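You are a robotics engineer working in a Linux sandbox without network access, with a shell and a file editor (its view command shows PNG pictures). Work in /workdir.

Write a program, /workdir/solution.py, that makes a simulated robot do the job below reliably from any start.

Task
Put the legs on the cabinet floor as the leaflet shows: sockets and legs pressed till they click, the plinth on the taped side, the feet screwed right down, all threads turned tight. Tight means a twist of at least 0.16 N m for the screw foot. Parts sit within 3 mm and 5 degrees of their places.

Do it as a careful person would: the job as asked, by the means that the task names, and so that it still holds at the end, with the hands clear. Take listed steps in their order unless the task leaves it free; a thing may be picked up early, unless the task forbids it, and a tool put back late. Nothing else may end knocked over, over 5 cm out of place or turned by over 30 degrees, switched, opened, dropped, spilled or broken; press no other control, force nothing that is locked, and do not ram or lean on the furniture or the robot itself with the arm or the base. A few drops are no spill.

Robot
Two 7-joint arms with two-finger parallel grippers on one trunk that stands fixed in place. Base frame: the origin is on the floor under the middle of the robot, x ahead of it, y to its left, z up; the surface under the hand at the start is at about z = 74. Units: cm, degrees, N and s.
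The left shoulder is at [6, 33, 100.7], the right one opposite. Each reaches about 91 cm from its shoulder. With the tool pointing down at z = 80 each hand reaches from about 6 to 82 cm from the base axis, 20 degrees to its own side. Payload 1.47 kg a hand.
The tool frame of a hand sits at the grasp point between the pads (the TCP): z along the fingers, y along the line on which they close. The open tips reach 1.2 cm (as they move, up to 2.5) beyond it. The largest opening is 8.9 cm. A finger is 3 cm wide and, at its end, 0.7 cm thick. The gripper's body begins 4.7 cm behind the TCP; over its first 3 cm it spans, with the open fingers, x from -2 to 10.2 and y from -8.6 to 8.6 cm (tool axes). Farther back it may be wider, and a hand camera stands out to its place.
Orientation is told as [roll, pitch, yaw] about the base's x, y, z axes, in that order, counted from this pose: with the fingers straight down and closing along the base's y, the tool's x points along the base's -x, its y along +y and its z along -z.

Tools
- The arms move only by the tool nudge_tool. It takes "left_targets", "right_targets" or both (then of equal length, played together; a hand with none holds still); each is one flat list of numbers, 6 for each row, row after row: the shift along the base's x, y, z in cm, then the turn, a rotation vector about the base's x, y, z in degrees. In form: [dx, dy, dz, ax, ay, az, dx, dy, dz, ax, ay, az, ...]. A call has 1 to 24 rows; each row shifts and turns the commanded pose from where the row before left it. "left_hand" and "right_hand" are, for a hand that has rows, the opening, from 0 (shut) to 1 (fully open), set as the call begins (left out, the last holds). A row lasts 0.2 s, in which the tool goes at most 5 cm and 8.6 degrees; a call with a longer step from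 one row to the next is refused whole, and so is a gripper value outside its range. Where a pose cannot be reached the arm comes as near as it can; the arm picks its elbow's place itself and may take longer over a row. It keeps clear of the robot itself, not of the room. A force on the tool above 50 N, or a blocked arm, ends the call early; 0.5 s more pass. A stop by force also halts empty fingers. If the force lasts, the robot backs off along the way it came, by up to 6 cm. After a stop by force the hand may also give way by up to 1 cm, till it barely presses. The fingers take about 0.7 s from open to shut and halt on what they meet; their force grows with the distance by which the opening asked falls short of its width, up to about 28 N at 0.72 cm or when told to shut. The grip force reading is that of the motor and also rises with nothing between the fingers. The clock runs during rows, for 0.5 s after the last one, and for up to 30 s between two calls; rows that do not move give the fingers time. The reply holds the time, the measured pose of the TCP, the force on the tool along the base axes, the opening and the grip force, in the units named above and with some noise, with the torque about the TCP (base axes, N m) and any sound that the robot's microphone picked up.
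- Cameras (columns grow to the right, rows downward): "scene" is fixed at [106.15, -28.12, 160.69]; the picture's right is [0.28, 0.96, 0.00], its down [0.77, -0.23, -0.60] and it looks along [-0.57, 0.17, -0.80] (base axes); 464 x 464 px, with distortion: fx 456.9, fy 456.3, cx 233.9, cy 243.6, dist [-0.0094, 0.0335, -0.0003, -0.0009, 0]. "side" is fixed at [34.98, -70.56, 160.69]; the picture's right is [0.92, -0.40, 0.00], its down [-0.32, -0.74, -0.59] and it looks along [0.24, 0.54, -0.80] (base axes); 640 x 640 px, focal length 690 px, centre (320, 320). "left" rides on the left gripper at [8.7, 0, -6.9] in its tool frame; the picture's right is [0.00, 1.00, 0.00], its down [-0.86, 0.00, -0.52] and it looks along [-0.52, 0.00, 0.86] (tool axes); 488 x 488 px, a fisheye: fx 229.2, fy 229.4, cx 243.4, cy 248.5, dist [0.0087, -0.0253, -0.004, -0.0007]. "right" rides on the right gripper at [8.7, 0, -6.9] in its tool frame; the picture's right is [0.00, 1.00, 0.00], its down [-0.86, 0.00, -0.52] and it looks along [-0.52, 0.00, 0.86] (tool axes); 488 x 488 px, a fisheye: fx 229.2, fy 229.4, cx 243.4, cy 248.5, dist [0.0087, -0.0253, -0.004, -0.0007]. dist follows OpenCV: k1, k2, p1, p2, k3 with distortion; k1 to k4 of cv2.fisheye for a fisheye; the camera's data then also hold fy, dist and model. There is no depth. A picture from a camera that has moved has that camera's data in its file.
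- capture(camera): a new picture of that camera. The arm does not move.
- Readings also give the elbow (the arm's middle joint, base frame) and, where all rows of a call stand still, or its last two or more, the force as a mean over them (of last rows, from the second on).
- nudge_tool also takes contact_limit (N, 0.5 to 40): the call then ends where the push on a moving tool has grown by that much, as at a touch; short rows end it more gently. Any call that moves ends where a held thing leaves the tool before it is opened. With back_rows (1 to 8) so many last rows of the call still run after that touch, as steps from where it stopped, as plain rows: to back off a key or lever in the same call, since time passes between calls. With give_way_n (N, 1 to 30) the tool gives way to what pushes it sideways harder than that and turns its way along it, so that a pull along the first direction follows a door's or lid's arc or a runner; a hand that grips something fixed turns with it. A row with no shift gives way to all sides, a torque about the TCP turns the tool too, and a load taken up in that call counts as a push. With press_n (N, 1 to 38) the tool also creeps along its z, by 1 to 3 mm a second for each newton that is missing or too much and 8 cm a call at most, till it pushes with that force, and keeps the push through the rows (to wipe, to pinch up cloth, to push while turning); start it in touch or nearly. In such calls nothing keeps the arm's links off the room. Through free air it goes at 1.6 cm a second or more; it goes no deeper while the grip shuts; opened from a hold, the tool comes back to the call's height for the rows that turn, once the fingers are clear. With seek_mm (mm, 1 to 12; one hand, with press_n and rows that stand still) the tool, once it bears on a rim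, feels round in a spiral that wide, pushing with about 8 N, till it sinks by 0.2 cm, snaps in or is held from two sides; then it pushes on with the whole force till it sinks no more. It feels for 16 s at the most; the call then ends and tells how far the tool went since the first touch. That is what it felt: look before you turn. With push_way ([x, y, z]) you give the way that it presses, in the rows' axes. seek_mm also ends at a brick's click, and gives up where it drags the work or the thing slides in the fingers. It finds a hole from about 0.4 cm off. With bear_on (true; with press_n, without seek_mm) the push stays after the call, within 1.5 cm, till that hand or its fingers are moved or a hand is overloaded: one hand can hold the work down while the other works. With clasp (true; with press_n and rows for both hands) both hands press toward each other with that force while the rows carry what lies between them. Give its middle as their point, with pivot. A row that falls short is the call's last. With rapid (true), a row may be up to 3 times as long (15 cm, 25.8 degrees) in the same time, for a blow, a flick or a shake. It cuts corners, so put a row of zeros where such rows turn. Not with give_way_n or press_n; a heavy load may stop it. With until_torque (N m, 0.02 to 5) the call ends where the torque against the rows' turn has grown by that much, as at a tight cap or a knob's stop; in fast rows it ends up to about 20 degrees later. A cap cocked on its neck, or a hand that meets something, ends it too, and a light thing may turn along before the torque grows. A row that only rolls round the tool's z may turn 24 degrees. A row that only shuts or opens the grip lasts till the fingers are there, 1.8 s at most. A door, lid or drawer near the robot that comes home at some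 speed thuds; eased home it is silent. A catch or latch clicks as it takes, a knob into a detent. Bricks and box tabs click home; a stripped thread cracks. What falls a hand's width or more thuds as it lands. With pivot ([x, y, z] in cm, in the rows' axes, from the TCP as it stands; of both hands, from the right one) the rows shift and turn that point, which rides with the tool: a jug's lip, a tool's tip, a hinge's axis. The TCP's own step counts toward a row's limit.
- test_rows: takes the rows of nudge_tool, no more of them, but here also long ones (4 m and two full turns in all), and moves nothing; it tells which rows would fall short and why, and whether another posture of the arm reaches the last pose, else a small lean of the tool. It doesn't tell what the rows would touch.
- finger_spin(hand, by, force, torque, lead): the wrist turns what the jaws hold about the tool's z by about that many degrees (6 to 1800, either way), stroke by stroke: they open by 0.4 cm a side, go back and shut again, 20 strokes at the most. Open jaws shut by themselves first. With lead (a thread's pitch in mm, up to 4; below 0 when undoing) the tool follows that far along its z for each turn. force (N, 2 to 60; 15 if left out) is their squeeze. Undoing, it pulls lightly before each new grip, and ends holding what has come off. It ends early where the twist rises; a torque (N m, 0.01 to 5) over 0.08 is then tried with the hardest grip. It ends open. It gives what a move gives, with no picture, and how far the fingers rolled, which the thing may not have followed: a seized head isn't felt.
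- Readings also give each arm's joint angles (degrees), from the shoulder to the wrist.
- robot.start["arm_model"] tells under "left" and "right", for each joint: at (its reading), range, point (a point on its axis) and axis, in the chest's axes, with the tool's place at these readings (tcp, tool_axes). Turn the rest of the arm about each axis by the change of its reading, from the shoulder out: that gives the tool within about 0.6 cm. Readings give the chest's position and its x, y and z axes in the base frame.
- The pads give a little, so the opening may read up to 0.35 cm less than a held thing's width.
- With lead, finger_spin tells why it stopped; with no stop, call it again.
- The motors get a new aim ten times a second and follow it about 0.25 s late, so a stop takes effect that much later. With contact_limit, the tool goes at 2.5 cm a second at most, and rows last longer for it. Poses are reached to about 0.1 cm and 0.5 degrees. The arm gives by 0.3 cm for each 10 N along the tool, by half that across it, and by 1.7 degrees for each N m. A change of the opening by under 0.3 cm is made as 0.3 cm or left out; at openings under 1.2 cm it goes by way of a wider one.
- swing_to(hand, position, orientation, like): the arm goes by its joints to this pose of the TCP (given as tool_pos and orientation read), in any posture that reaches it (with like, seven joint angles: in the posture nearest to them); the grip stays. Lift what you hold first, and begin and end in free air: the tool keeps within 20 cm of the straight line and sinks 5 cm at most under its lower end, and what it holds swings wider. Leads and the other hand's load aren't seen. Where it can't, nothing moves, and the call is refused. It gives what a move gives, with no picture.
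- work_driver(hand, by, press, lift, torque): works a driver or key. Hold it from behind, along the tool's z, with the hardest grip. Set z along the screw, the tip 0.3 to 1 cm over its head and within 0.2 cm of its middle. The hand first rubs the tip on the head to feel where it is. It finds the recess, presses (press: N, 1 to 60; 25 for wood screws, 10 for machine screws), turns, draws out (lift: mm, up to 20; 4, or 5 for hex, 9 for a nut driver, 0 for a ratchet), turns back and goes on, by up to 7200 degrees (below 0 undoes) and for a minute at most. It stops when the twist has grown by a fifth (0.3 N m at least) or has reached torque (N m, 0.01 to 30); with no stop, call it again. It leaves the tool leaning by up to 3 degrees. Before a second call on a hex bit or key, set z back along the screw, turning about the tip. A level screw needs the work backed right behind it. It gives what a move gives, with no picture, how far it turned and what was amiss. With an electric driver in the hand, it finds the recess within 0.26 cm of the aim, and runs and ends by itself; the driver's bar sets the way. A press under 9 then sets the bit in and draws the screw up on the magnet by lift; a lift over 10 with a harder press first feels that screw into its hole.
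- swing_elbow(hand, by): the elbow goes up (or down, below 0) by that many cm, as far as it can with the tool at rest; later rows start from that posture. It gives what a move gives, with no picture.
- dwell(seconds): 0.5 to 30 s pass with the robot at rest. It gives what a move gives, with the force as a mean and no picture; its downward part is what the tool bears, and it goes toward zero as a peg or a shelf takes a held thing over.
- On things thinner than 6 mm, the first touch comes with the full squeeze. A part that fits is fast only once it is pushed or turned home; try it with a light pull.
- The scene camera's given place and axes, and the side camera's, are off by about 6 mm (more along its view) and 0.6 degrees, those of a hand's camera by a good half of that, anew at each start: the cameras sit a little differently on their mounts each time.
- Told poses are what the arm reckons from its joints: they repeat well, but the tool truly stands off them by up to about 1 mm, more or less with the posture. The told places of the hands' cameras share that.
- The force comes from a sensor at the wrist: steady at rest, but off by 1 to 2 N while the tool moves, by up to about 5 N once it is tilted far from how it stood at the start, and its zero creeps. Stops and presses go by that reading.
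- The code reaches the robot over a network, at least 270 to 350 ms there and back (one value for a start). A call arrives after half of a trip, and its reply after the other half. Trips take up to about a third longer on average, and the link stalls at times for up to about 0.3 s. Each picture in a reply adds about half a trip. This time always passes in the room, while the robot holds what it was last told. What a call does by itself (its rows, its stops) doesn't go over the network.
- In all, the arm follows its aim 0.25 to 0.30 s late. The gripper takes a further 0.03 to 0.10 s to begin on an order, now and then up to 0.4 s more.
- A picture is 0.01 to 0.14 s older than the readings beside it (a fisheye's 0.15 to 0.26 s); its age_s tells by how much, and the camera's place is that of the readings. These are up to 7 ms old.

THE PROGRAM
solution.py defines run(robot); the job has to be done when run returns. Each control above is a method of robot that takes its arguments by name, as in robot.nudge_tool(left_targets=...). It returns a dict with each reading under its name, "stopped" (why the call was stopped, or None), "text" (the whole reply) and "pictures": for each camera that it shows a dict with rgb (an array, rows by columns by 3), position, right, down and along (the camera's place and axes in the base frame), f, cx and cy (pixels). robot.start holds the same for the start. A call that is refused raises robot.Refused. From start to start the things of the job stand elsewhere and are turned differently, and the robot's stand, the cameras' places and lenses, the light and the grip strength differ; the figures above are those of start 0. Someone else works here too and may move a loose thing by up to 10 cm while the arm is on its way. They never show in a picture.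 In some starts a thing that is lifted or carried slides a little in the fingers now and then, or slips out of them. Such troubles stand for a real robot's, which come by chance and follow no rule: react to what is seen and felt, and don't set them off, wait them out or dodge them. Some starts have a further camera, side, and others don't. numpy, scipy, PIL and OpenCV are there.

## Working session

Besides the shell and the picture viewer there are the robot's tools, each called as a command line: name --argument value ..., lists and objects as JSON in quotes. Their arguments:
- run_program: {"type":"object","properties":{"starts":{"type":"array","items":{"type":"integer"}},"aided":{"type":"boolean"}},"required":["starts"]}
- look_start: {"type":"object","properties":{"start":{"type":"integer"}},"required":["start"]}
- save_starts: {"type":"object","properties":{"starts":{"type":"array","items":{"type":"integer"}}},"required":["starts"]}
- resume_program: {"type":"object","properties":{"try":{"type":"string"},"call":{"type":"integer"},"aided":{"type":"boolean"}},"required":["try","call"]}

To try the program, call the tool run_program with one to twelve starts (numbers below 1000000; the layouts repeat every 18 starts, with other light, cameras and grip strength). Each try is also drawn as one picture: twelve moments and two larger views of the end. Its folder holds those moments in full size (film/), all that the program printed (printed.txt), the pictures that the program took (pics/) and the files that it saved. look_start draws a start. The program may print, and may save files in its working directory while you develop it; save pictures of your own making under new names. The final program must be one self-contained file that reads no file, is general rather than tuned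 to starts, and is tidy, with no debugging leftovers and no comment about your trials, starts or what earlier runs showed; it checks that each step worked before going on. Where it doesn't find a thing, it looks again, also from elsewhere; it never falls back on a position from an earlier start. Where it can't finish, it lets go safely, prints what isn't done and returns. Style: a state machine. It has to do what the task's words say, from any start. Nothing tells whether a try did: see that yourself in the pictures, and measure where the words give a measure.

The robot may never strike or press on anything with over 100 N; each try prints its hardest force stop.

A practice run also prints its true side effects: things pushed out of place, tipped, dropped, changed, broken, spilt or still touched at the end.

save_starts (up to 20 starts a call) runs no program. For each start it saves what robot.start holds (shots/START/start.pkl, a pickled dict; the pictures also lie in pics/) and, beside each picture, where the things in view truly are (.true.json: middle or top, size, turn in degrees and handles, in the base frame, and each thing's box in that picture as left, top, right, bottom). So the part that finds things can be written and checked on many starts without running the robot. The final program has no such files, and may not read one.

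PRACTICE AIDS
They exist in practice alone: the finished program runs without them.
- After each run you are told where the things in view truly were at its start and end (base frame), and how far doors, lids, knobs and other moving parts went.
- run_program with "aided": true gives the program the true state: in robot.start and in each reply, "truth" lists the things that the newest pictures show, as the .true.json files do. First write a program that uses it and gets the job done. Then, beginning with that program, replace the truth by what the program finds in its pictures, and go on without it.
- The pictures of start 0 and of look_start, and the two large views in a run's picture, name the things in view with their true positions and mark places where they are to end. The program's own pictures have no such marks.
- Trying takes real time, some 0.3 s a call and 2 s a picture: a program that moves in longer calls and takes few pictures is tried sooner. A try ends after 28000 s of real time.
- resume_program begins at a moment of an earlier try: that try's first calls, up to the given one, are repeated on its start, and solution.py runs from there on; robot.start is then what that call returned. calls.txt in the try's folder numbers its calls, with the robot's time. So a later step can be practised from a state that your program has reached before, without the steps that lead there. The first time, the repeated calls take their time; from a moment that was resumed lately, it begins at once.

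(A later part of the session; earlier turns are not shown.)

run_program --starts '[112,113,114,115,116,117,118,119,120,121,122,123]'

```text
start 112: the program ran to its end; ended at 1684 s after 706 calls; force stops 0; side effects: none; picture: runs/021_start112/film.png
truly, at the start (base frame, cm): cabinet floor panel middle [70.1, -13.0, 74.9], turned -88.0 degrees; plinth board middle [66.6, -45.0, 79.8], turned -3.0 degrees; leg socket middle [55.4, 19.3, 77.2], turned -90.0 degrees; cabinet leg middle [55.4, 8.5, 79.3], turned -90.0 degrees; screw foot middle [56.0, -34.8, 76.3], turned -93.0 degrees; leg socket middle [62.8, 19.3, 77.2], turned -90.0 degrees; cabinet leg middle [62.8, 8.5, 79.3], turned -90.0 degrees; screw foot middle [63.4, -35.1, 76.3], turned -93.0 degrees; leg socket middle [70.2, 19.3, 77.2], turned -90.0 degrees; cabinet leg middle [70.2, 8.5, 79.3], turned -90.0 degrees; screw foot middle [70.8, -35.5, 76.3], turned -93.0 degrees; leg socket middle [77.6, 19.3, 77.2], turned -90.0 degrees; cabinet leg middle [87.8, 9.4, 75.4], turned 63.0 degrees; screw foot middle [78.2, -35.8, 76.3], turned -93.0 degrees; leg board middle [66.5, 14.5, 75.2], turned -90.0 degrees
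truly, at the end (base frame, cm): cabinet floor panel middle [67.9, -15.5, 74.9], turned -89.0 degrees; plinth board middle [58.8, -15.7, 79.2], turned -89.0 degrees; leg socket middle [60.6, -25.1, 76.7], turned -89.0 degrees; cabinet leg middle [60.6, -25.1, 80.1], turned -119.0 degrees; screw foot middle [60.6, -25.1, 83.9], turned -11.0 degrees; leg socket middle [76.6, -24.9, 76.6], turned -89.0 degrees; cabinet leg middle [76.6, -24.9, 80.1], turned -119.0 degrees; screw foot middle [60.2, -6.2, 83.9], turned -30.0 degrees; leg socket middle [60.3, -6.2, 76.7], turned -89.0 degrees; cabinet leg middle [60.3, -6.2, 80.1], turned -109.0 degrees; screw foot middle [76.6, -24.9, 83.9], turned -82.0 degrees; leg socket middle [76.3, -5.9, 76.6], turned -89.0 degrees; cabinet leg middle [76.3, -5.9, 80.1], turned 135.0 degrees; screw foot middle [76.3, -5.9, 83.9], turned -92.0 degrees; foot board middle [66.8, -41.5, 76.1], turned -93.0 degrees
Setback: the socket missed its place
The job is done.

start 113: the program ran to its end; ended at 1457 s after 657 calls; force stops 0; side effects: none; picture: runs/021_start113/film.png
truly, at the start (base frame, cm): cabinet floor panel middle [59.7, -13.5, 74.9], turned 6.0 degrees; plinth board middle [62.4, -46.0, 79.8], turned 4.0 degrees; leg socket middle [51.5, 18.9, 77.2], turned -90.0 degrees; cabinet leg middle [51.4, 8.1, 79.3], turned -90.0 degrees; screw foot middle [50.7, -37.0, 76.3], turned -86.0 degrees; leg socket middle [58.9, 18.9, 77.2], turned -90.0 degrees; cabinet leg middle [58.8, 8.1, 79.3], turned -90.0 degrees; screw foot middle [58.1, -36.5, 76.3], turned -86.0 degrees; leg socket middle [66.3, 18.9, 77.2], turned -90.0 degrees; cabinet leg middle [66.2, 8.1, 79.3], turned -90.0 degrees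; screw foot middle [65.5, -36.0, 76.3], turned -86.0 degrees; leg socket middle [73.7, 18.9, 77.2], turned -90.0 degrees; cabinet leg middle [82.3, 14.7, 75.4], turned -18.0 degrees; screw foot middle [72.9, -35.6, 76.3], turned -86.0 degrees; leg board middle [62.6, 14.1, 75.2], turned -90.0 degrees; foot board middle [62.2, -42.5, 76.1], turned -86.0 degrees
truly, at the end (base frame, cm): cabinet floor panel middle [60.3, -14.4, 74.9], turned 5.0 degrees; plinth board middle [61.2, -23.5, 79.2], turned 5.0 degrees; leg socket middle [70.5, -21.0, 76.7], turned 5.0 degrees; cabinet leg middle [70.5, -21.0, 80.1], turned -113.0 degrees; screw foot middle [51.6, -22.8, 83.9], turned -32.0 degrees; leg socket middle [50.0, -6.9, 76.7], turned -175.0 degrees; cabinet leg middle [68.9, -5.1, 80.1], turned -104.0 degrees; screw foot middle [70.5, -21.0, 83.9], turned -31.0 degrees; leg socket middle [51.6, -22.8, 76.7], turned -175.0 degrees; cabinet leg middle [50.1, -6.8, 80.1], turned -115.0 degrees; screw foot middle [50.1, -6.8, 83.9], turned -21.0 degrees; leg socket middle [68.9, -5.1, 76.7], turned -175.0 degrees; cabinet leg middle [51.6, -22.8, 80.1], turned 32.0 degrees; screw foot middle [69.0, -5.1, 83.9], turned -91.0 degrees; foot board middle [62.2, -42.4, 76.1], turned -86.0 degrees
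The job is done.

start 114: the program ran to its end; ended at 1511 s after 670 calls; force stops 0; side effects: none; picture: runs/021_start114/film.png
truly, at the start (base frame, cm): cabinet floor panel middle [55.8, -13.1, 74.9], turned -90.0 degrees; plinth board middle [57.4, -45.2, 79.8], turned 5.0 degrees; leg socket middle [45.4, 19.3, 77.2], turned -90.0 degrees; cabinet leg middle [45.4, 8.5, 79.3], turned -90.0 degrees; screw foot middle [45.4, -36.5, 76.3], turned -85.0 degrees; leg socket middle [52.8, 19.3, 77.2], turned -90.0 degrees; cabinet leg middle [52.8, 8.5, 79.3], turned -90.0 degrees; screw foot middle [52.8, -35.9, 76.3], turned -85.0 degrees; leg socket middle [60.2, 19.3, 77.2], turned -90.0 degrees; cabinet leg middle [60.2, 8.5, 79.3], turned -90.0 degrees; screw foot middle [60.2, -35.2, 76.3], turned -85.0 degrees; leg socket middle [67.6, 19.3, 77.2], turned -90.0 degrees; cabinet leg middle [74.6, 12.2, 75.4], turned -6.0 degrees; screw foot middle [67.5, -34.5, 76.3], turned -85.0 degrees; leg board middle [56.5, 14.5, 75.2], turned -90.0 degrees; foot board middle [57.1, -41.7, 76.1], turned -85.0 degrees
truly, at the end (base frame, cm): cabinet floor panel middle [55.9, -13.7, 74.9], turned -92.0 degrees; plinth board middle [46.8, -13.3, 79.2], turned -92.0 degrees; leg socket middle [48.1, -22.9, 76.6], turned -92.0 degrees; cabinet leg middle [64.1, -23.4, 80.1], turned -121.0 degrees; screw foot middle [48.1, -22.9, 83.9], turned -47.0 degrees; leg socket middle [64.1, -23.4, 76.6], turned -92.0 degrees; cabinet leg middle [64.7, -4.5, 80.1], turned -102.0 degrees; screw foot middle [48.7, -3.9, 83.9], turned -46.0 degrees; leg socket middle [64.7, -4.5, 76.7], turned -92.0 degrees; cabinet leg middle [48.7, -3.9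, 80.1], turned -112.0 degrees; screw foot middle [64.1, -23.4, 83.9], turned -76.0 degrees; leg socket middle [48.7, -3.9, 76.7], turned -92.0 degrees; cabinet leg middle [48.1, -22.9, 80.1], turned 34.0 degrees; screw foot middle [64.7, -4.5, 83.9], turned -47.0 degrees; foot board middle [57.1, -41.7, 76.1], turned -85.0 degrees; leg board middle [56.5, 14.5, 75.2], turned -90.0 degrees
The job is done.

start 115: the program ran to its end; ended at 1682 s after 762 calls; force stops 0; side effects: none; picture: runs/021_start115/film.png
truly, at the start (base frame, cm): cabinet floor panel middle [58.6, -11.9, 74.9], turned -89.0 degrees; plinth board middle [56.5, -45.0, 79.8], turned -5.0 degrees; leg socket middle [45.4, 19.3, 77.2], turned -90.0 degrees; cabinet leg middle [45.4, 8.5, 79.3], turned -90.0 degrees; screw foot middle [46.3, -34.2, 76.3], turned -95.0 degrees; leg socket middle [52.8, 19.3, 77.2], turned -90.0 degrees; cabinet leg middle [52.8, 8.5, 79.3], turned -90.0 degrees; screw foot middle [53.7, -34.9, 76.3], turned -95.0 degrees; leg socket middle [60.2, 19.3, 77.2], turned -90.0 degrees; cabinet leg middle [60.2, 8.5, 79.3], turned -90.0 degrees; screw foot middle [61.1, -35.6, 76.3], turned -95.0 degrees; leg socket middle [67.6, 19.3, 77.2], turned -90.0 degrees; cabinet leg middle [76.2, 8.8, 75.4], turned 81.0 degrees; screw foot middle [68.5, -36.3, 76.3], turned -95.0 degrees; leg board middle [56.5, 14.5, 75.2], turned -90.0 degrees
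truly, at the end (base frame, cm): cabinet floor panel middle [56.6, -12.8, 74.9], turned -90.0 degrees; plinth board middle [47.4, -12.8, 79.2], turned -90.0 degrees; leg socket middle [49.1, -22.2, 76.7], turned -90.0 degrees; cabinet leg middle [65.1, -3.2, 80.1], turned -99.0 degrees; screw foot middle [65.1, -3.2, 83.9], turned -35.0 degrees; leg socket middle [65.1, -22.2, 76.7], turned -90.0 degrees; cabinet leg middle [65.1, -22.2, 80.1], turned -119.0 degrees; screw foot middle [49.1, -3.3, 83.9], turned -65.0 degrees; leg socket middle [49.1, -3.3, 76.6], turned -90.0 degrees; cabinet leg middle [49.1, -3.3, 80.1], turned -110.0 degrees; screw foot middle [65.2, -22.2, 83.9], turned -85.0 degrees; leg socket middle [65.1, -3.2, 76.7], turned -90.0 degrees; cabinet leg middle [49.1, -22.2, 80.1], turned -5.0 degrees; screw foot middle [49.1, -22.2, 83.9], turned -85.0 degrees; foot board middle [56.8, -41.4, 76.1], turned -95.0 degrees; leg board middle [56.5, 14.5, 75.2], turned -90.0 degrees
Setback: the leg is not where it was
The job is done.

start 116: the program ran to its end; ended at 1496 s after 658 calls; force stops 0; side effects: none; picture: runs/021_start116/film.png
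truly, at the start (base frame, cm): cabinet floor panel middle [49.3, -19.4, 74.9], turned -85.0 degrees; plinth board middle [52.0, -51.8, 79.8], turned 4.0 degrees; leg socket middle [41.5, 15.4, 77.2], turned -88.0 degrees; cabinet leg middle [41.9, 4.6, 79.3], turned -88.0 degrees; screw foot middle [40.3, -42.7, 76.3], turned -86.0 degrees; leg socket middle [48.9, 15.6, 77.2], turned -88.0 degrees; cabinet leg middle [49.3, 4.8, 79.3], turned -88.0 degrees; screw foot middle [47.7, -42.2, 76.3], turned -86.0 degrees; leg socket middle [56.3, 15.9, 77.2], turned -88.0 degrees; cabinet leg middle [56.7, 5.1, 79.3], turned -88.0 degrees; screw foot middle [55.1, -41.8, 76.3], turned -86.0 degrees; leg socket middle [63.7, 16.2, 77.2], turned -88.0 degrees; cabinet leg middle [73.3, 14.9, 75.4], turned 17.0 degrees; screw foot middle [62.5, -41.3, 76.3], turned -86.0 degrees; leg board middle [52.8, 11.0, 75.2], turned -88.0 degrees; foot board middle [51.8, -48.2, 76.1], turned -86.0 degrees
truly, at the end (base frame, cm): cabinet floor panel middle [48.3, -19.3, 74.9], turned -87.0 degrees; plinth board middle [39.2, -19.7, 79.2], turned -87.0 degrees; leg socket middle [41.3, -29.1, 76.7], turned -87.0 degrees; cabinet leg middle [56.3, -9.4, 80.1], turned -85.0 degrees; screw foot middle [41.3, -29.1, 83.9], turned -64.0 degrees; leg socket middle [57.3, -28.3, 76.7], turned -87.0 degrees; cabinet leg middle [57.3, -28.3, 80.1], turned -124.0 degrees; screw foot middle [57.3, -28.3, 83.9], turned -74.0 degrees; leg socket middle [56.3, -9.4, 76.7], turned -87.0 degrees; cabinet leg middle [41.3, -29.1, 80.1], turned -124.0 degrees; screw foot middle [56.3, -9.4, 83.9], turned -54.0 degrees; leg socket middle [40.3, -10.2, 76.7], turned -87.0 degrees; cabinet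 leg middle [40.3, -10.2, 80.1], turned 33.0 degrees; screw foot middle [40.3, -10.2, 83.9], turned -44.0 degrees; foot board middle [51.8, -48.2, 76.1], turned -86.0 degrees
The job is done.

start 117: the program ran to its end; ended at 1732 s after 736 calls; force stops 0; side effects: none; picture: runs/021_start117/film.png
truly, at the start (base frame, cm): cabinet floor panel middle [64.9, -9.3, 74.9], turned -174.0 degrees; plinth board middle [64.5, -41.2, 79.8], turned 2.0 degrees; leg socket middle [56.7, 25.0, 77.2], turned -93.0 degrees; cabinet leg middle [56.2, 14.2, 79.3], turned -93.0 degrees; screw foot middle [53.0, -31.9, 76.3], turned -88.0 degrees; leg socket middle [64.1, 24.6, 77.2], turned -93.0 degrees; cabinet leg middle [63.6, 13.8, 79.3], turned -93.0 degrees; screw foot middle [60.4, -31.6, 76.3], turned -88.0 degrees; leg socket middle [71.5, 24.2, 77.2], turned -93.0 degrees; cabinet leg middle [71.0, 13.4, 79.3], turned -93.0 degrees; screw foot middle [67.8, -31.3, 76.3], turned -88.0 degrees; leg socket middle [78.9, 23.8, 77.2], turned -93.0 degrees; cabinet leg middle [86.0, 17.5, 75.4], turned 2.0 degrees; screw foot middle [80.9, -30.0, 75.6], turned -158.0 degrees; leg board middle [67.6, 19.6, 75.2], turned -93.0 degrees; foot board middle [64.3, -37.7, 76.1], turned -88.0 degrees
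truly, at the end (base frame, cm): cabinet floor panel middle [64.3, -9.3, 74.9], turned -176.0 degrees; plinth board middle [63.7, -0.1, 79.2], turned -176.0 degrees; leg socket middle [74.5, -17.0, 76.6], turned -176.0 degrees; cabinet leg middle [74.5, -17.0, 80.1], turned -118.0 degrees; screw foot middle [54.3, -2.6, 83.9], turned -53.0 degrees; leg socket middle [73.2, -1.1, 76.6], turned 4.0 degrees; cabinet leg middle [54.3, -2.6, 80.1], turned -108.0 degrees; screw foot middle [74.5, -17.0, 83.9], turned -73.0 degrees; leg socket middle [54.3, -2.6, 76.7], turned -176.0 degrees; cabinet leg middle [55.6, -18.5, 80.1], turned -118.0 degrees; screw foot middle [55.6, -18.5, 83.9], turned -73.0 degrees; leg socket middle [55.6, -18.5, 76.7], turned -176.0 degrees; cabinet leg middle [73.2, -1.1, 80.1], turned 160.0 degrees; screw foot middle [73.2, -1.1, 83.9], turned -130.0 degrees; foot board middle [64.3, -37.7, 76.1], turned -88.0 degrees
The job is done.

start 118: the program ran to its end; ended at 1533 s after 684 calls; force stops 0; side effects: none; picture: runs/021_start118/film.png
truly, at the start (base frame, cm): cabinet floor panel middle [58.6, -18.2, 74.9], turned -96.0 degrees; plinth board middle [61.1, -50.3, 79.8], turned -1.0 degrees; leg socket middle [50.4, 14.3, 77.2], turned -90.0 degrees; cabinet leg middle [50.4, 3.5, 79.3], turned -90.0 degrees; screw foot middle [50.1, -40.4, 76.3], turned -91.0 degrees; leg socket middle [57.8, 14.3, 77.2], turned -90.0 degrees; cabinet leg middle [57.8, 3.5, 79.3], turned -90.0 degrees; screw foot middle [57.5, -40.5, 76.3], turned -91.0 degrees; leg socket middle [65.2, 14.3, 77.2], turned -90.0 degrees; cabinet leg middle [65.2, 3.5, 79.3], turned -90.0 degrees; screw foot middle [64.9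, -40.6, 76.3], turned -91.0 degrees; leg socket middle [72.6, 14.3, 77.2], turned -90.0 degrees; cabinet leg middle [79.3, 11.7, 75.4], turned -4.0 degrees; screw foot middle [72.3, -40.6, 76.3], turned -91.0 degrees; leg board middle [61.5, 9.5, 75.2], turned -90.0 degrees; foot board middle [61.2, -46.7, 76.1], turned -91.0 degrees
truly, at the end (base frame, cm): cabinet floor panel middle [57.5, -19.4, 74.9], turned -100.0 degrees; plinth board middle [48.5, -17.9, 79.2], turned -100.0 degrees; leg socket middle [48.6, -27.5, 76.7], turned -100.0 degrees; cabinet leg middle [67.5, -11.5, 80.1], turned -109.0 degrees; screw foot middle [48.6, -27.5, 83.9], turned -70.0 degrees; leg socket middle [64.3, -30.2, 76.6], turned -100.0 degrees; cabinet leg middle [64.3, -30.2, 80.1], turned -129.0 degrees; screw foot middle [51.7, -8.8, 83.9], turned -50.0 degrees; leg socket middle [51.7, -8.8, 76.7], turned -100.0 degrees; cabinet leg middle [51.7, -8.8, 80.1], turned -100.0 degrees; screw foot middle [67.5, -11.5, 83.9], turned -40.0 degrees; leg socket middle [67.5, -11.5, 76.7], turned -100.0 degrees; cabinet leg middle [48.6, -27.5, 80.1], turned -6.0 degrees; screw foot middle [64.3, -30.2, 83.9], turned -80.0 degrees; foot board middle [61.2, -46.7, 76.1], turned -91.0 degrees
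The job is done.

start 119: the program ran to its end; ended at 1514 s after 654 calls; force stops 0; side effects: none; picture: runs/021_start119/film.png
truly, at the start (base frame, cm): cabinet floor panel middle [59.7, -8.3, 74.9], turned -93.0 degrees; plinth board middle [54.6, -39.8, 79.8], turned 2.0 degrees; leg socket middle [47.2, 25.1, 77.2], turned -91.0 degrees; cabinet leg middle [47.0, 14.3, 79.3], turned -91.0 degrees; screw foot middle [43.2, -30.4, 76.3], turned -88.0 degrees; leg socket middle [54.6, 25.0, 77.2], turned -91.0 degrees; cabinet leg middle [54.4, 14.2, 79.3], turned -91.0 degrees; screw foot middle [50.6, -30.1, 76.3], turned -88.0 degrees; leg socket middle [62.0, 24.8, 77.2], turned -91.0 degrees; cabinet leg middle [61.8, 14.0, 79.3], turned -91.0 degrees; screw foot middle [58.0, -29.9, 76.3], turned -88.0 degrees; leg socket middle [69.4, 24.6, 77.2], turned -91.0 degrees; cabinet leg middle [69.2, 13.8, 79.3], turned -91.0 degrees; screw foot middle [74.1, -39.7, 75.6], turned 7.0 degrees; foot board middle [54.5, -36.2, 76.1], turned -88.0 degrees; leg board middle [58.2, 20.1, 75.2], turned -91.0 degrees
truly, at the end (base frame, cm): cabinet floor panel middle [58.7, -8.9, 74.9], turned -98.0 degrees; plinth board middle [49.6, -7.6, 79.2], turned -97.0 degrees; leg socket middle [65.8, -19.4, 76.7], turned -98.0 degrees; cabinet leg middle [65.9, -19.4, 80.1], turned -131.0 degrees; screw foot middle [50.0, -17.3, 83.9], turned -84.0 degrees; leg socket middle [50.0, -17.3, 76.7], turned -98.0 degrees; cabinet leg middle [68.5, -0.6, 80.1], turned -99.0 degrees; screw foot middle [52.6, 1.6, 83.9], turned -56.0 degrees; leg socket middle [52.6, 1.6, 76.7], turned -98.0 degrees; cabinet leg middle [50.0, -17.3, 80.1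], turned -119.0 degrees; screw foot middle [65.9, -19.4, 83.9], turned -78.0 degrees; leg socket middle [68.5, -0.6, 76.7], turned -98.0 degrees; cabinet leg middle [52.6, 1.6, 80.1], turned -109.0 degrees; screw foot middle [68.5, -0.6, 83.9], turned 68.0 degrees; foot board middle [54.5, -36.2, 76.1], turned -88.0 degrees; leg board middle [58.2, 20.1, 75.2], turned -91.0 degrees
The job is done.

start 120: the program ran to its end; ended at 1481 s after 674 calls; force stops 0; side effects: none; picture: runs/021_start120/film.png
truly, at the start (base frame, cm): cabinet floor panel middle [59.6, -13.3, 74.9], turned -92.0 degrees; plinth board middle [55.5, -45.9, 79.8], turned -3.0 degrees; leg socket middle [45.4, 19.3, 77.2], turned -90.0 degrees; cabinet leg middle [45.4, 8.5, 79.3], turned -90.0 degrees; screw foot middle [44.9, -35.6, 76.3], turned -93.0 degrees; leg socket middle [52.8, 19.3, 77.2], turned -90.0 degrees; cabinet leg middle [52.8, 8.5, 79.3], turned -90.0 degrees; screw foot middle [52.3, -36.0, 76.3], turned -93.0 degrees; leg socket middle [60.2, 19.3, 77.2], turned -90.0 degrees; cabinet leg middle [60.2, 8.5, 79.3], turned -90.0 degrees; screw foot middle [59.7, -36.3, 76.3], turned -93.0 degrees; leg socket middle [67.6, 19.3, 77.2], turned -90.0 degrees; cabinet leg middle [75.4, 12.7, 75.4], turned 126.0 degrees; screw foot middle [67.1, -36.7, 76.3], turned -93.0 degrees; leg board middle [56.5, 14.5, 75.2], turned -90.0 degrees; foot board middle [55.7, -42.3, 76.1], turned -93.0 degrees
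truly, at the end (base frame, cm): cabinet floor panel middle [59.1, -14.2, 74.9], turned -93.0 degrees; plinth board middle [50.0, -13.8, 79.2], turned -93.0 degrees; leg socket middle [51.1, -23.3, 76.6], turned -93.0 degrees; cabinet leg middle [67.1, -24.1, 80.1], turned -133.0 degrees; screw foot middle [51.1, -23.3, 83.9], turned -106.0 degrees; leg socket middle [67.1, -24.1, 76.7], turned -93.0 degrees; cabinet leg middle [68.1, -5.2, 80.1], turned -103.0 degrees; screw foot middle [67.1, -24.1, 83.9], turned -86.0 degrees; leg socket middle [52.1, -4.3, 76.7], turned -93.0 degrees; cabinet leg middle [52.1, -4.3, 80.1], turned -113.0 degrees; screw foot middle [52.1, -4.3, 83.9], turned -66.0 degrees; leg socket middle [68.1, -5.2, 76.6], turned -93.0 degrees; cabinet leg middle [51.1, -23.3, 80.1], turned -12.0 degrees; screw foot middle [68.1, -5.2, 83.9], turned -66.0 degrees; foot board middle [55.7, -42.3, 76.1], turned -93.0 degrees; leg board middle [56.5, 14.5, 75.2], turned -90.0 degrees
The job is done.

start 121: the program ran to its end; ended at 1572 s after 667 calls; force stops 0; side effects: none; picture: runs/021_start121/film.png
truly, at the start (base frame, cm): cabinet floor panel middle [55.8, -2.2, 74.9], turned -1.0 degrees; plinth board middle [57.8, -34.8, 79.8], turned -3.0 degrees; leg socket middle [45.9, 29.4, 77.2], turned -90.0 degrees; cabinet leg middle [46.0, 18.6, 79.3], turned -90.0 degrees; screw foot middle [47.2, -24.4, 76.3], turned -93.0 degrees; leg socket middle [53.3, 29.5, 77.2], turned -90.0 degrees; cabinet leg middle [53.4, 18.7, 79.3], turned -90.0 degrees; screw foot middle [54.6, -24.8, 76.3], turned -93.0 degrees; leg socket middle [60.7, 29.5, 77.2], turned -90.0 degrees; cabinet leg middle [60.8,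 18.7, 79.3], turned -90.0 degrees; screw foot middle [62.0, -25.2, 76.3], turned -93.0 degrees; leg socket middle [68.1, 29.5, 77.2], turned -90.0 degrees; cabinet leg middle [74.9, 17.4, 75.4], turned -14.0 degrees; screw foot middle [69.4, -25.6, 76.3], turned -93.0 degrees; foot board middle [58.0, -31.2, 76.1], turned -93.0 degrees; leg board middle [57.1, 24.7, 75.2], turned -90.0 degrees
truly, at the end (base frame, cm): cabinet floor panel middle [55.0, -3.0, 74.9], turned 1.0 degrees; plinth board middle [55.2, -12.1, 79.2], turned 1.0 degrees; leg socket middle [45.3, 5.3, 76.6], turned -179.0 degrees; cabinet leg middle [64.7, -10.3, 80.1], turned -108.0 degrees; screw foot middle [64.3, 5.7, 83.9], turned -62.0 degrees; leg socket middle [45.7, -10.7, 76.7], turned -179.0 degrees; cabinet leg middle [64.3, 5.7, 80.1], turned -99.0 degrees; screw foot middle [45.3, 5.3, 83.9], turned -92.0 degrees; leg socket middle [64.3, 5.7, 76.6], turned -179.0 degrees; cabinet leg middle [45.3, 5.3, 80.1], turned -118.0 degrees; screw foot middle [45.7, -10.7, 83.9], turned -92.0 degrees; leg socket middle [64.7, -10.3, 76.7], turned -179.0 degrees; cabinet leg middle [45.7, -10.7, 80.1], turned 92.0 degrees; screw foot middle [64.7, -10.3, 83.9], turned -102.0 degrees; foot board middle [58.0, -31.2, 76.1], turned -93.0 degrees; leg board middle [57.1, 24.7, 75.2], turned -90.0 degrees
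The job is done.

start 122: the program ran to its end; ended at 1608 s after 701 calls; force stops 0; side effects: none; picture: runs/021_start122/film.png
truly, at the start (base frame, cm): cabinet floor panel middle [68.6, -3.9, 74.9], turned -91.0 degrees; plinth board middle [67.0, -36.7, 79.8], turned 9.0 degrees; leg socket middle [55.4, 29.3, 77.2], turned -90.0 degrees; cabinet leg middle [55.4, 18.5, 79.3], turned -90.0 degrees; screw foot middle [54.6, -28.7, 76.3], turned -81.0 degrees; leg socket middle [62.8, 29.3, 77.2], turned -90.0 degrees; cabinet leg middle [62.8, 18.5, 79.3], turned -90.0 degrees; screw foot middle [61.9, -27.6, 76.3], turned -81.0 degrees; leg socket middle [70.2, 29.3, 77.2], turned -90.0 degrees; cabinet leg middle [70.2, 18.5, 79.3], turned -90.0 degrees; screw foot middle [69.2, -26.5, 76.3], turned -81.0 degrees; leg socket middle [77.6, 29.3, 77.2], turned -90.0 degrees; cabinet leg middle [89.1, 19.0, 75.4], turned 76.0 degrees; screw foot middle [76.5, -25.4, 76.3], turned -81.0 degrees; foot board middle [66.5, -33.2, 76.1], turned -81.0 degrees
truly, at the end (base frame, cm): cabinet floor panel middle [69.0, -3.9, 74.9], turned -94.0 degrees; plinth board middle [59.9, -3.2, 79.2], turned -94.0 degrees; leg socket middle [76.8, -14.0, 76.6], turned -94.0 degrees; cabinet leg middle [76.8, -14.0, 80.1], turned -125.0 degrees; screw foot middle [78.2, 4.9, 83.9], turned -56.0 degrees; leg socket middle [62.3, 6.1, 76.7], turned -94.0 degrees; cabinet leg middle [62.3, 6.1, 80.1], turned -104.0 degrees; screw foot middle [60.8, -12.8, 83.9], turned -76.0 degrees; leg socket middle [60.8, -12.8, 76.7], turned -94.0 degrees; cabinet leg middle [60.8, -12.8, 80.1], turned -124.0 degrees; screw foot middle [62.3, 6.1,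 83.9], turned -56.0 degrees; leg socket middle [78.2, 4.9, 76.7], turned -94.0 degrees; cabinet leg middle [78.2, 4.9, 80.1], turned -126.0 degrees; screw foot middle [76.8, -14.0, 83.9], turned -76.0 degrees; foot board middle [66.5, -33.2, 76.1], turned -81.0 degrees; leg board middle [66.5, 24.5, 75.2], turned -90.0 degrees
The job is done.

start 123: the program ran to its end; ended at 1500 s after 664 calls; force stops 0; side effects: none; picture: runs/021_start123/film.png
truly, at the start (base frame, cm): cabinet floor panel middle [49.2, -18.3, 74.9], turned -101.0 degrees; plinth board middle [51.5, -51.1, 79.8], turned 0.0 degrees; leg socket middle [42.4, 16.0, 77.2], turned -90.0 degrees; cabinet leg middle [42.5, 5.2, 79.3], turned -90.0 degrees; screw foot middle [40.4, -41.3, 76.3], turned -90.0 degrees; leg socket middle [49.8, 16.1, 77.2], turned -90.0 degrees; cabinet leg middle [49.9, 5.3, 79.3], turned -90.0 degrees; screw foot middle [47.8, -41.3, 76.3], turned -90.0 degrees; leg socket middle [57.2, 16.1, 77.2], turned -90.0 degrees; cabinet leg middle [57.3, 5.3, 79.3], turned -90.0 degrees; screw foot middle [55.2, -41.3, 76.3], turned -90.0 degrees; leg socket middle [64.6, 16.2, 77.2], turned -90.0 degrees; cabinet leg middle [71.8, 15.6, 75.4], turned 30.0 degrees; screw foot middle [62.6, -41.3, 76.3], turned -90.0 degrees; leg board middle [53.6, 11.3, 75.2], turned -90.0 degrees; foot board middle [51.5, -47.5, 76.1], turned -90.0 degrees
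truly, at the end (base frame, cm): cabinet floor panel middle [48.4, -19.2, 74.9], turned -101.0 degrees; plinth board middle [39.4, -17.5, 79.2], turned -101.0 degrees; leg socket middle [58.6, -11.5, 76.7], turned -101.0 degrees; cabinet leg middle [42.9, -8.5, 80.1], turned -102.0 degrees; screw foot middle [58.6, -11.5, 83.9], turned -59.0 degrees; leg socket middle [54.9, -30.2, 76.6], turned -101.0 degrees; cabinet leg middle [54.9, -30.2, 80.1], turned -127.0 degrees; screw foot middle [39.2, -27.1, 83.9], turned -71.0 degrees; leg socket middle [42.9, -8.5, 76.6], turned -101.0 degrees; cabinet leg middle [58.6, -11.5, 80.1], turned -110.0 degrees; screw foot middle [42.9, -8.5, 83.9], turned -61.0 degrees; leg socket middle [39.2, -27.1, 76.7], turned -101.0 degrees; cabinet leg middle [39.2, -27.1, 80.1], turned -7.0 degrees; screw foot middle [54.9, -30.2, 83.9], turned -80.0 degrees; foot board middle [51.5, -47.5, 76.1], turned -90.0 degrees
The job is done.
```

```bash
cd /workdir; ls runs/021_start123 runs/021_start123/film; tail -5 runs/021_start123/calls.txt | cut -c1-400; grep -c . runs/021_start123/calls.txt; grep -il -E "thud|crack" runs/021_*/calls.txt
```

```text
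runs/021_start123:
calls.txt
film
film.png
pics
printed.txt
solution.py

runs/021_start123/film:
00_0s.png
01_36s.png
02_86s.png
03_150s.png
04_226s.png
05_334s.png
06_522s.png
07_719s.png
08_887s.png
09_1041s.png
10_1286s.png
11_1500s.png
660 1489.5 s nudge_tool
661 1490.6 s nudge_tool
662 1491.0 s test_rows
663 1496.2 s nudge_tool
664 1499.4 s swing_to
664
```

View /workdir/runs/021_start123/film.png

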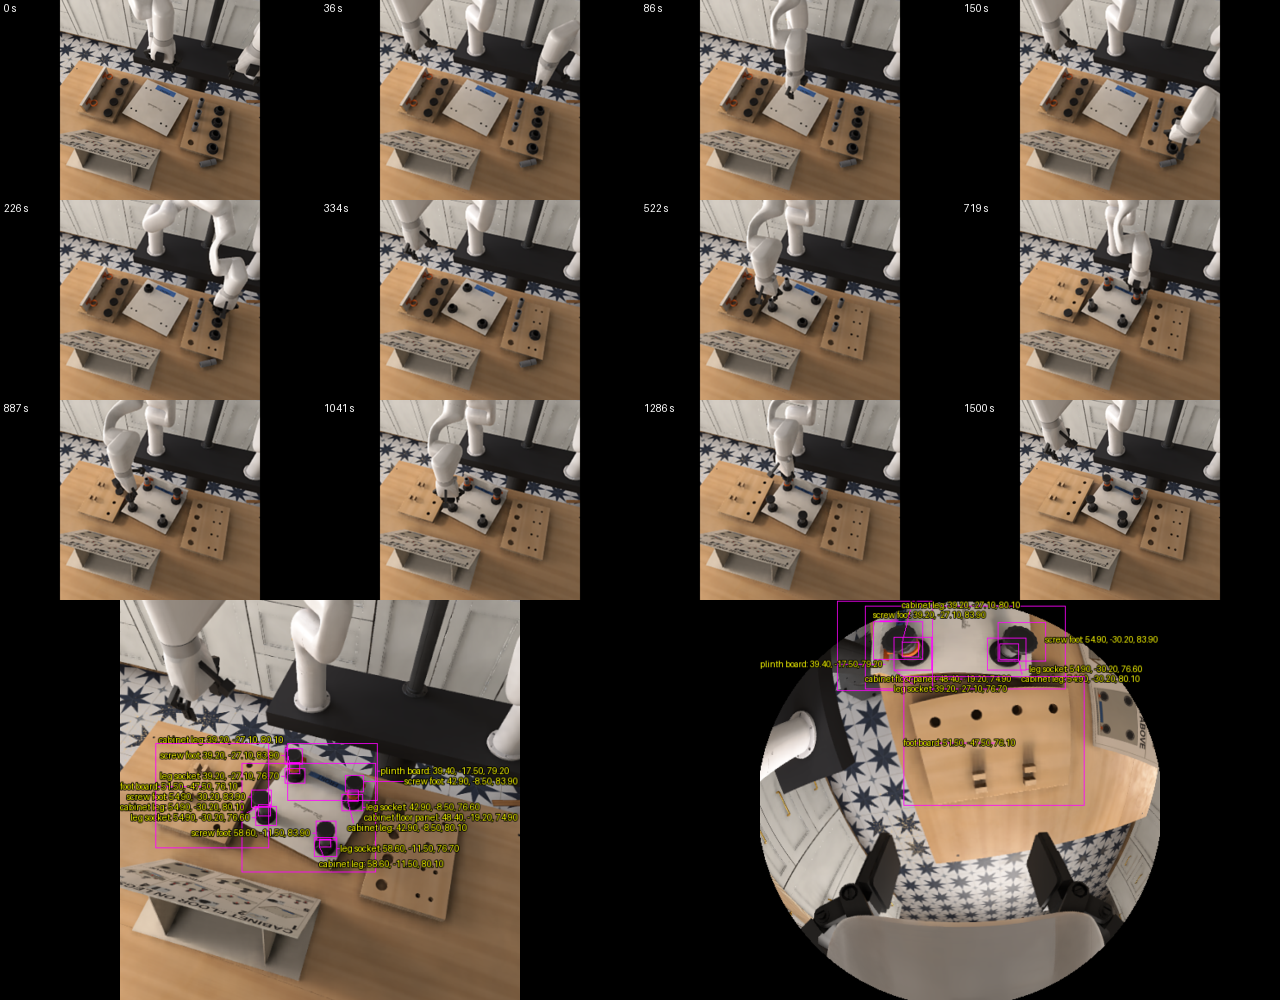

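```bash
cd /workdir; python3 - <<'E'
import numpy as np,cv2,glob
# start: panel x y yaw, plinth x y yaw, four feet xy (reported true end state)
D={112:(67.9,-15.5,-89,58.8,-15.7,-89,60.6,-25.1,60.2,-6.2,76.6,-24.9,76.3,-5.9),
113:(60.3,-14.4,5,61.2,-23.5,5,51.6,-22.8,70.5,-21.0,50.1,-6.8,69.0,-5.1),
114:(55.9,-13.7,-92,46.8,-13.3,-92,48.1,-22.9,48.7,-3.9,64.1,-23.4,64.7,-4.5),
115:(56.6,-12.8,-90,47.4,-12.8,-90,65.1,-3.2,49.1,-3.3,65.2,-22.2,49.1,-22.2),
116:(48.3,-19.3,-87,39.2,-19.7,-87,41.3,-29.1,57.3,-28.3,56.3,-9.4,40.3,-10.2),
117:(64.3,-9.3,-176,63.7,-0.1,-176,54.3,-2.6,74.5,-17.0,55.6,-18.5,73.2,-1.1),
118:(57.5,-19.4,-100,48.5,-17.9,-100,48.6,-27.5,51.7,-8.8,67.5,-11.5,64.3,-30.2),
119:(58.7,-8.9,-98,49.6,-7.6,-97,50.0,-17.3,52.6,1.6,65.9,-19.4,68.5,-0.6),
120:(59.1,-14.2,-93,50.0,-13.8,-93,51.1,-23.3,67.1,-24.1,52.1,-4.3,68.1,-5.2),
121:(55.0,-3.0,1,55.2,-12.1,1,64.3,5.7,45.3,5.3,45.7,-10.7,64.7,-10.3),
122:(69.0,-3.9,-94,59.9,-3.2,-94,78.2,4.9,60.8,-12.8,62.3,6.1,76.8,-14.0),
123:(48.4,-19.2,-101,39.4,-17.5,-101,58.6,-11.5,39.2,-27.1,42.9,-8.5,54.9,-30.2)}
S=np.array([(-9.5,-7.5),(9.5,-7.5),(-9.5,8.5),(9.5,8.5)])
for s,d in D.items():
    a=np.radians(d[2]); R=np.array([[np.cos(a),-np.sin(a)],[np.sin(a),np.cos(a)]])
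    loc=lambda p:(np.array(p).reshape(-1,2)-d[:2])@R
    print(s,'plinth off mm %.1f turn %d'%(10*np.linalg.norm(loc(d[3:5])-(0,-9.15)),d[5]-d[2]),'feet off mm',np.round(10*np.linalg.norm(loc(d[6:])[:,None]-S,axis=2).min(0),1))
ims=[]
for s in D:
    im=cv2.imread(sorted(glob.glob(f'runs/021_start{s}/film/*.png'))[-1]); h=im.shape[0]
    im=cv2.resize(im[int(h*.2):int(h*.8),int(h*.18):int(h*.78)],(400,400),interpolation=cv2.INTER_CUBIC); cv2.putText(im,str(s),(5,22),0,0.7,(0,255,255),2); ims.append(im)
cv2.imwrite('dev/v/ends.png',np.vstack([np.hstack(ims[i:i+4]) for i in (0,4,8)]))
E
cmp solution.py runs/021_start123/solution.py && echo same file; grep -n "#" solution.py | grep -v -- "-----" | cut -c1-140
```

```text
112 plinth off mm 0.6 turn 0 feet off mm [0.8 0.4 0.8 0.6]
113 plinth off mm 1.0 turn 0 feet off mm [1.5 0.9 0.4 0.2]
114 plinth off mm 0.9 turn 0 feet off mm [0.6 0.4 0.3 1. ]
115 plinth off mm 0.5 turn 0 feet off mm [0.  1.  1.  1.4]
116 plinth off mm 0.9 turn 0 feet off mm [0.1 0.8 0.3 0.4]
117 plinth off mm 0.8 turn 0 feet off mm [0.8 1.2 1.7 1.9]
118 plinth off mm 0.9 turn 0 feet off mm [0.9 1.4 0.3 0.8]
119 plinth off mm 0.5 turn 1 feet off mm [0.5 0.6 1.  1.4]
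120 plinth off mm 0.9 turn 0 feet off mm [0.2 0.1 0.4 0.3]
121 plinth off mm 0.6 turn 0 feet off mm [0.8 0.8 0.6 0.6]
122 plinth off mm 0.7 turn 0 feet off mm [1.2 0.8 1.  0.3]
123 plinth off mm 0.5 turn 0 feet off mm [0.8 0.3 0.4 0.6]
same file
18:# Geometry
188:# What the things and the gripper look like
262:# The panel's frame lies on its top, with the tape toward -y.  The first two sites are the taped ones.
271:# The round parts stand on their origin, with z up as they are fitted.
288:# The plinth stands on its origin, with x along it and the rings toward +y.
297:# Where each kind of part belongs on the panel.
302:# A board's frame lies on its top, with x along the rows of slots in which the parts come.
309:# The leaflet's frame lies at the middle of its lower edge, with x pointing behind it.
353:# Pictures, and fitting a thing's edges to them
645:# Finding the things
976:# The arms
1227:# Grasps and ways
1537:# What is known about the bench
1545:# The tilts at which a fallen part is let go, so that it settles more upright than it lay; and what that detour costs.
1768:# The job, as a state machine
1774:# Where a hand looks from: ahead and outward of the panel's middle, height, roll and lean in degrees.
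1782:# How far above its rest a part first meets the rim that it has to pass, and how far it may slide while pushed.
1789:# What is tried in turn where a part meets the rim: turns of a socket in degrees; shifts and turns of the plinth.
1794:# Twists of a foot in N m: it runs free below the first, is tight from the second, and at its stop from the third.
1824:    # ---- Getting about and looking
1896:    # ---- States: taking in the bench
1947:    # ---- Holding a part
2015:    # ---- States: moving one part
2175:    # ---- States: screwing a foot down
2247:    # ---- States: setbacks and the end
```

View /workdir/dev/v/ends.png

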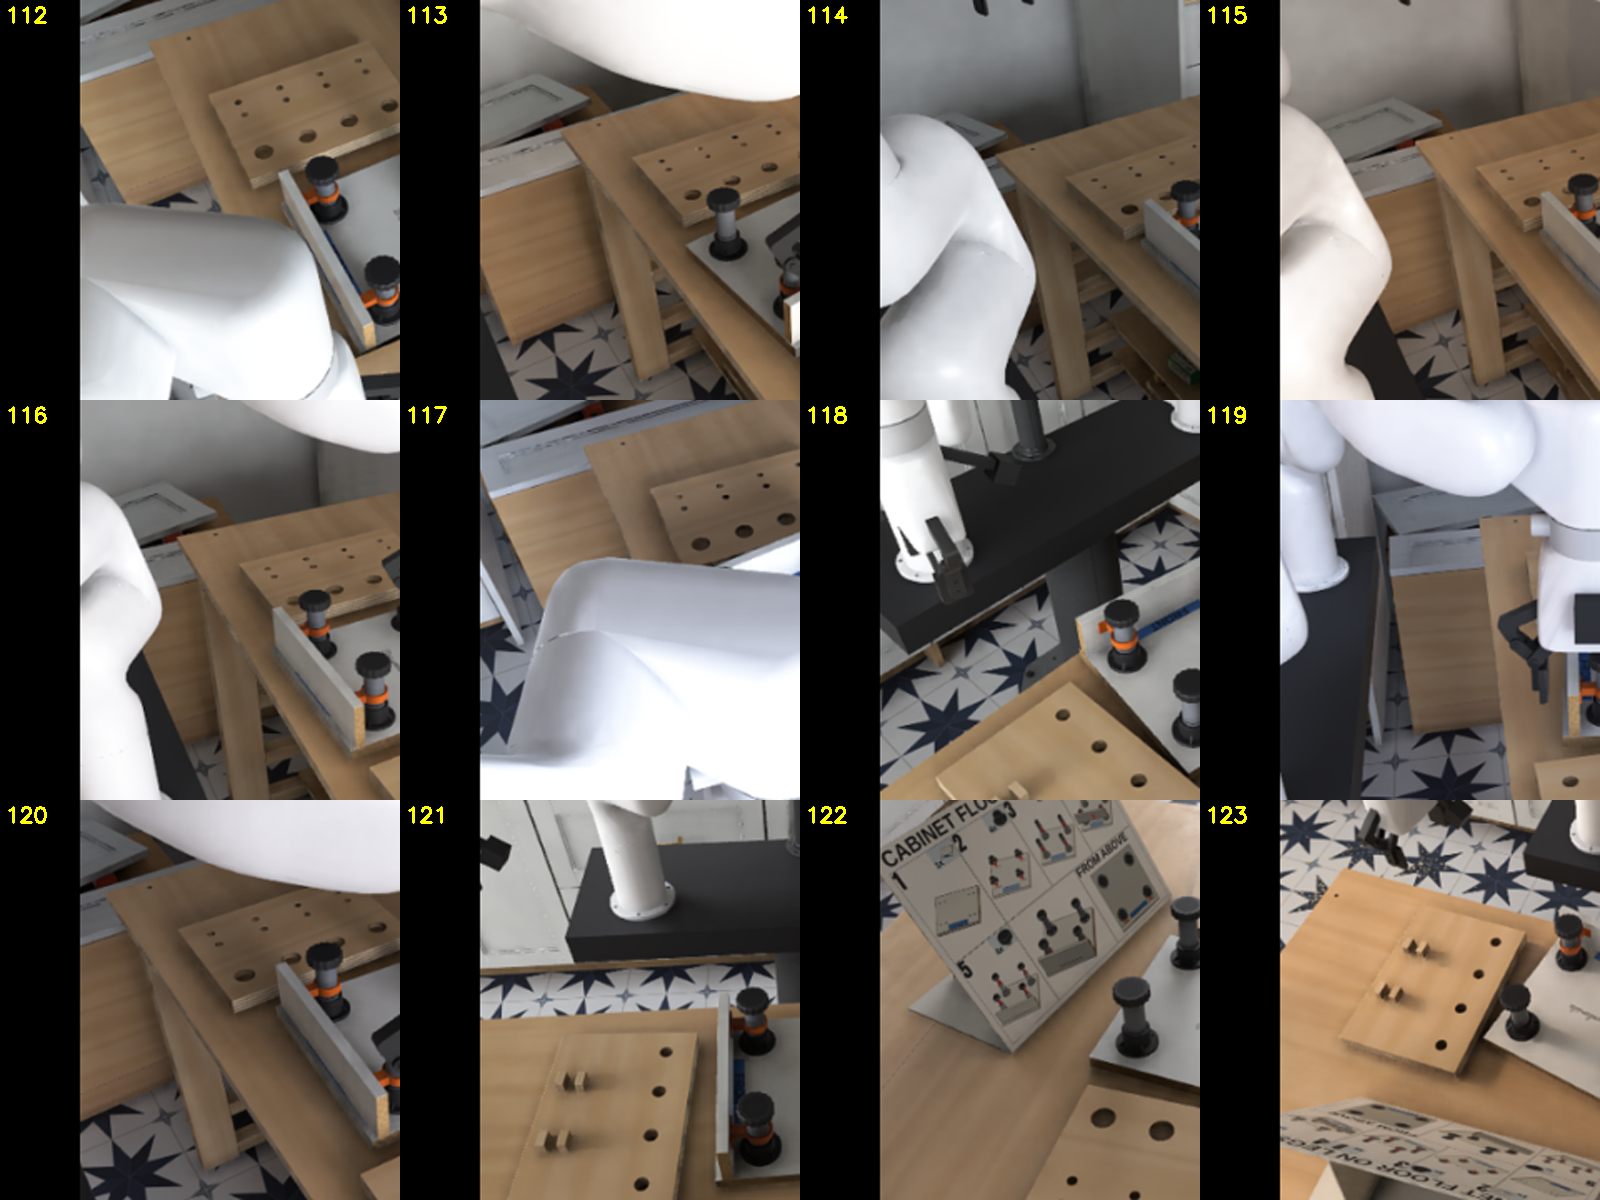

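```bash
cd /workdir; python3 - <<'E'
import numpy as np,cv2,glob
ims=[]
for s in range(112,124):
    f=sorted(glob.glob(f'runs/021_start{s}/pics/*.png'),key=lambda f:int(f.split('/')[-1].split('_')[0]))[-1]
    im=cv2.resize(cv2.imread(f),(400,400),interpolation=cv2.INTER_AREA); cv2.putText(im,str(s),(5,22),0,0.7,(0,255,255),2); ims.append(im)
cv2.imwrite('dev/v/ends.png',np.vstack([np.hstack(ims[i:i+4]) for i in (0,4,8)]))
E
```

```text
(no output)
```

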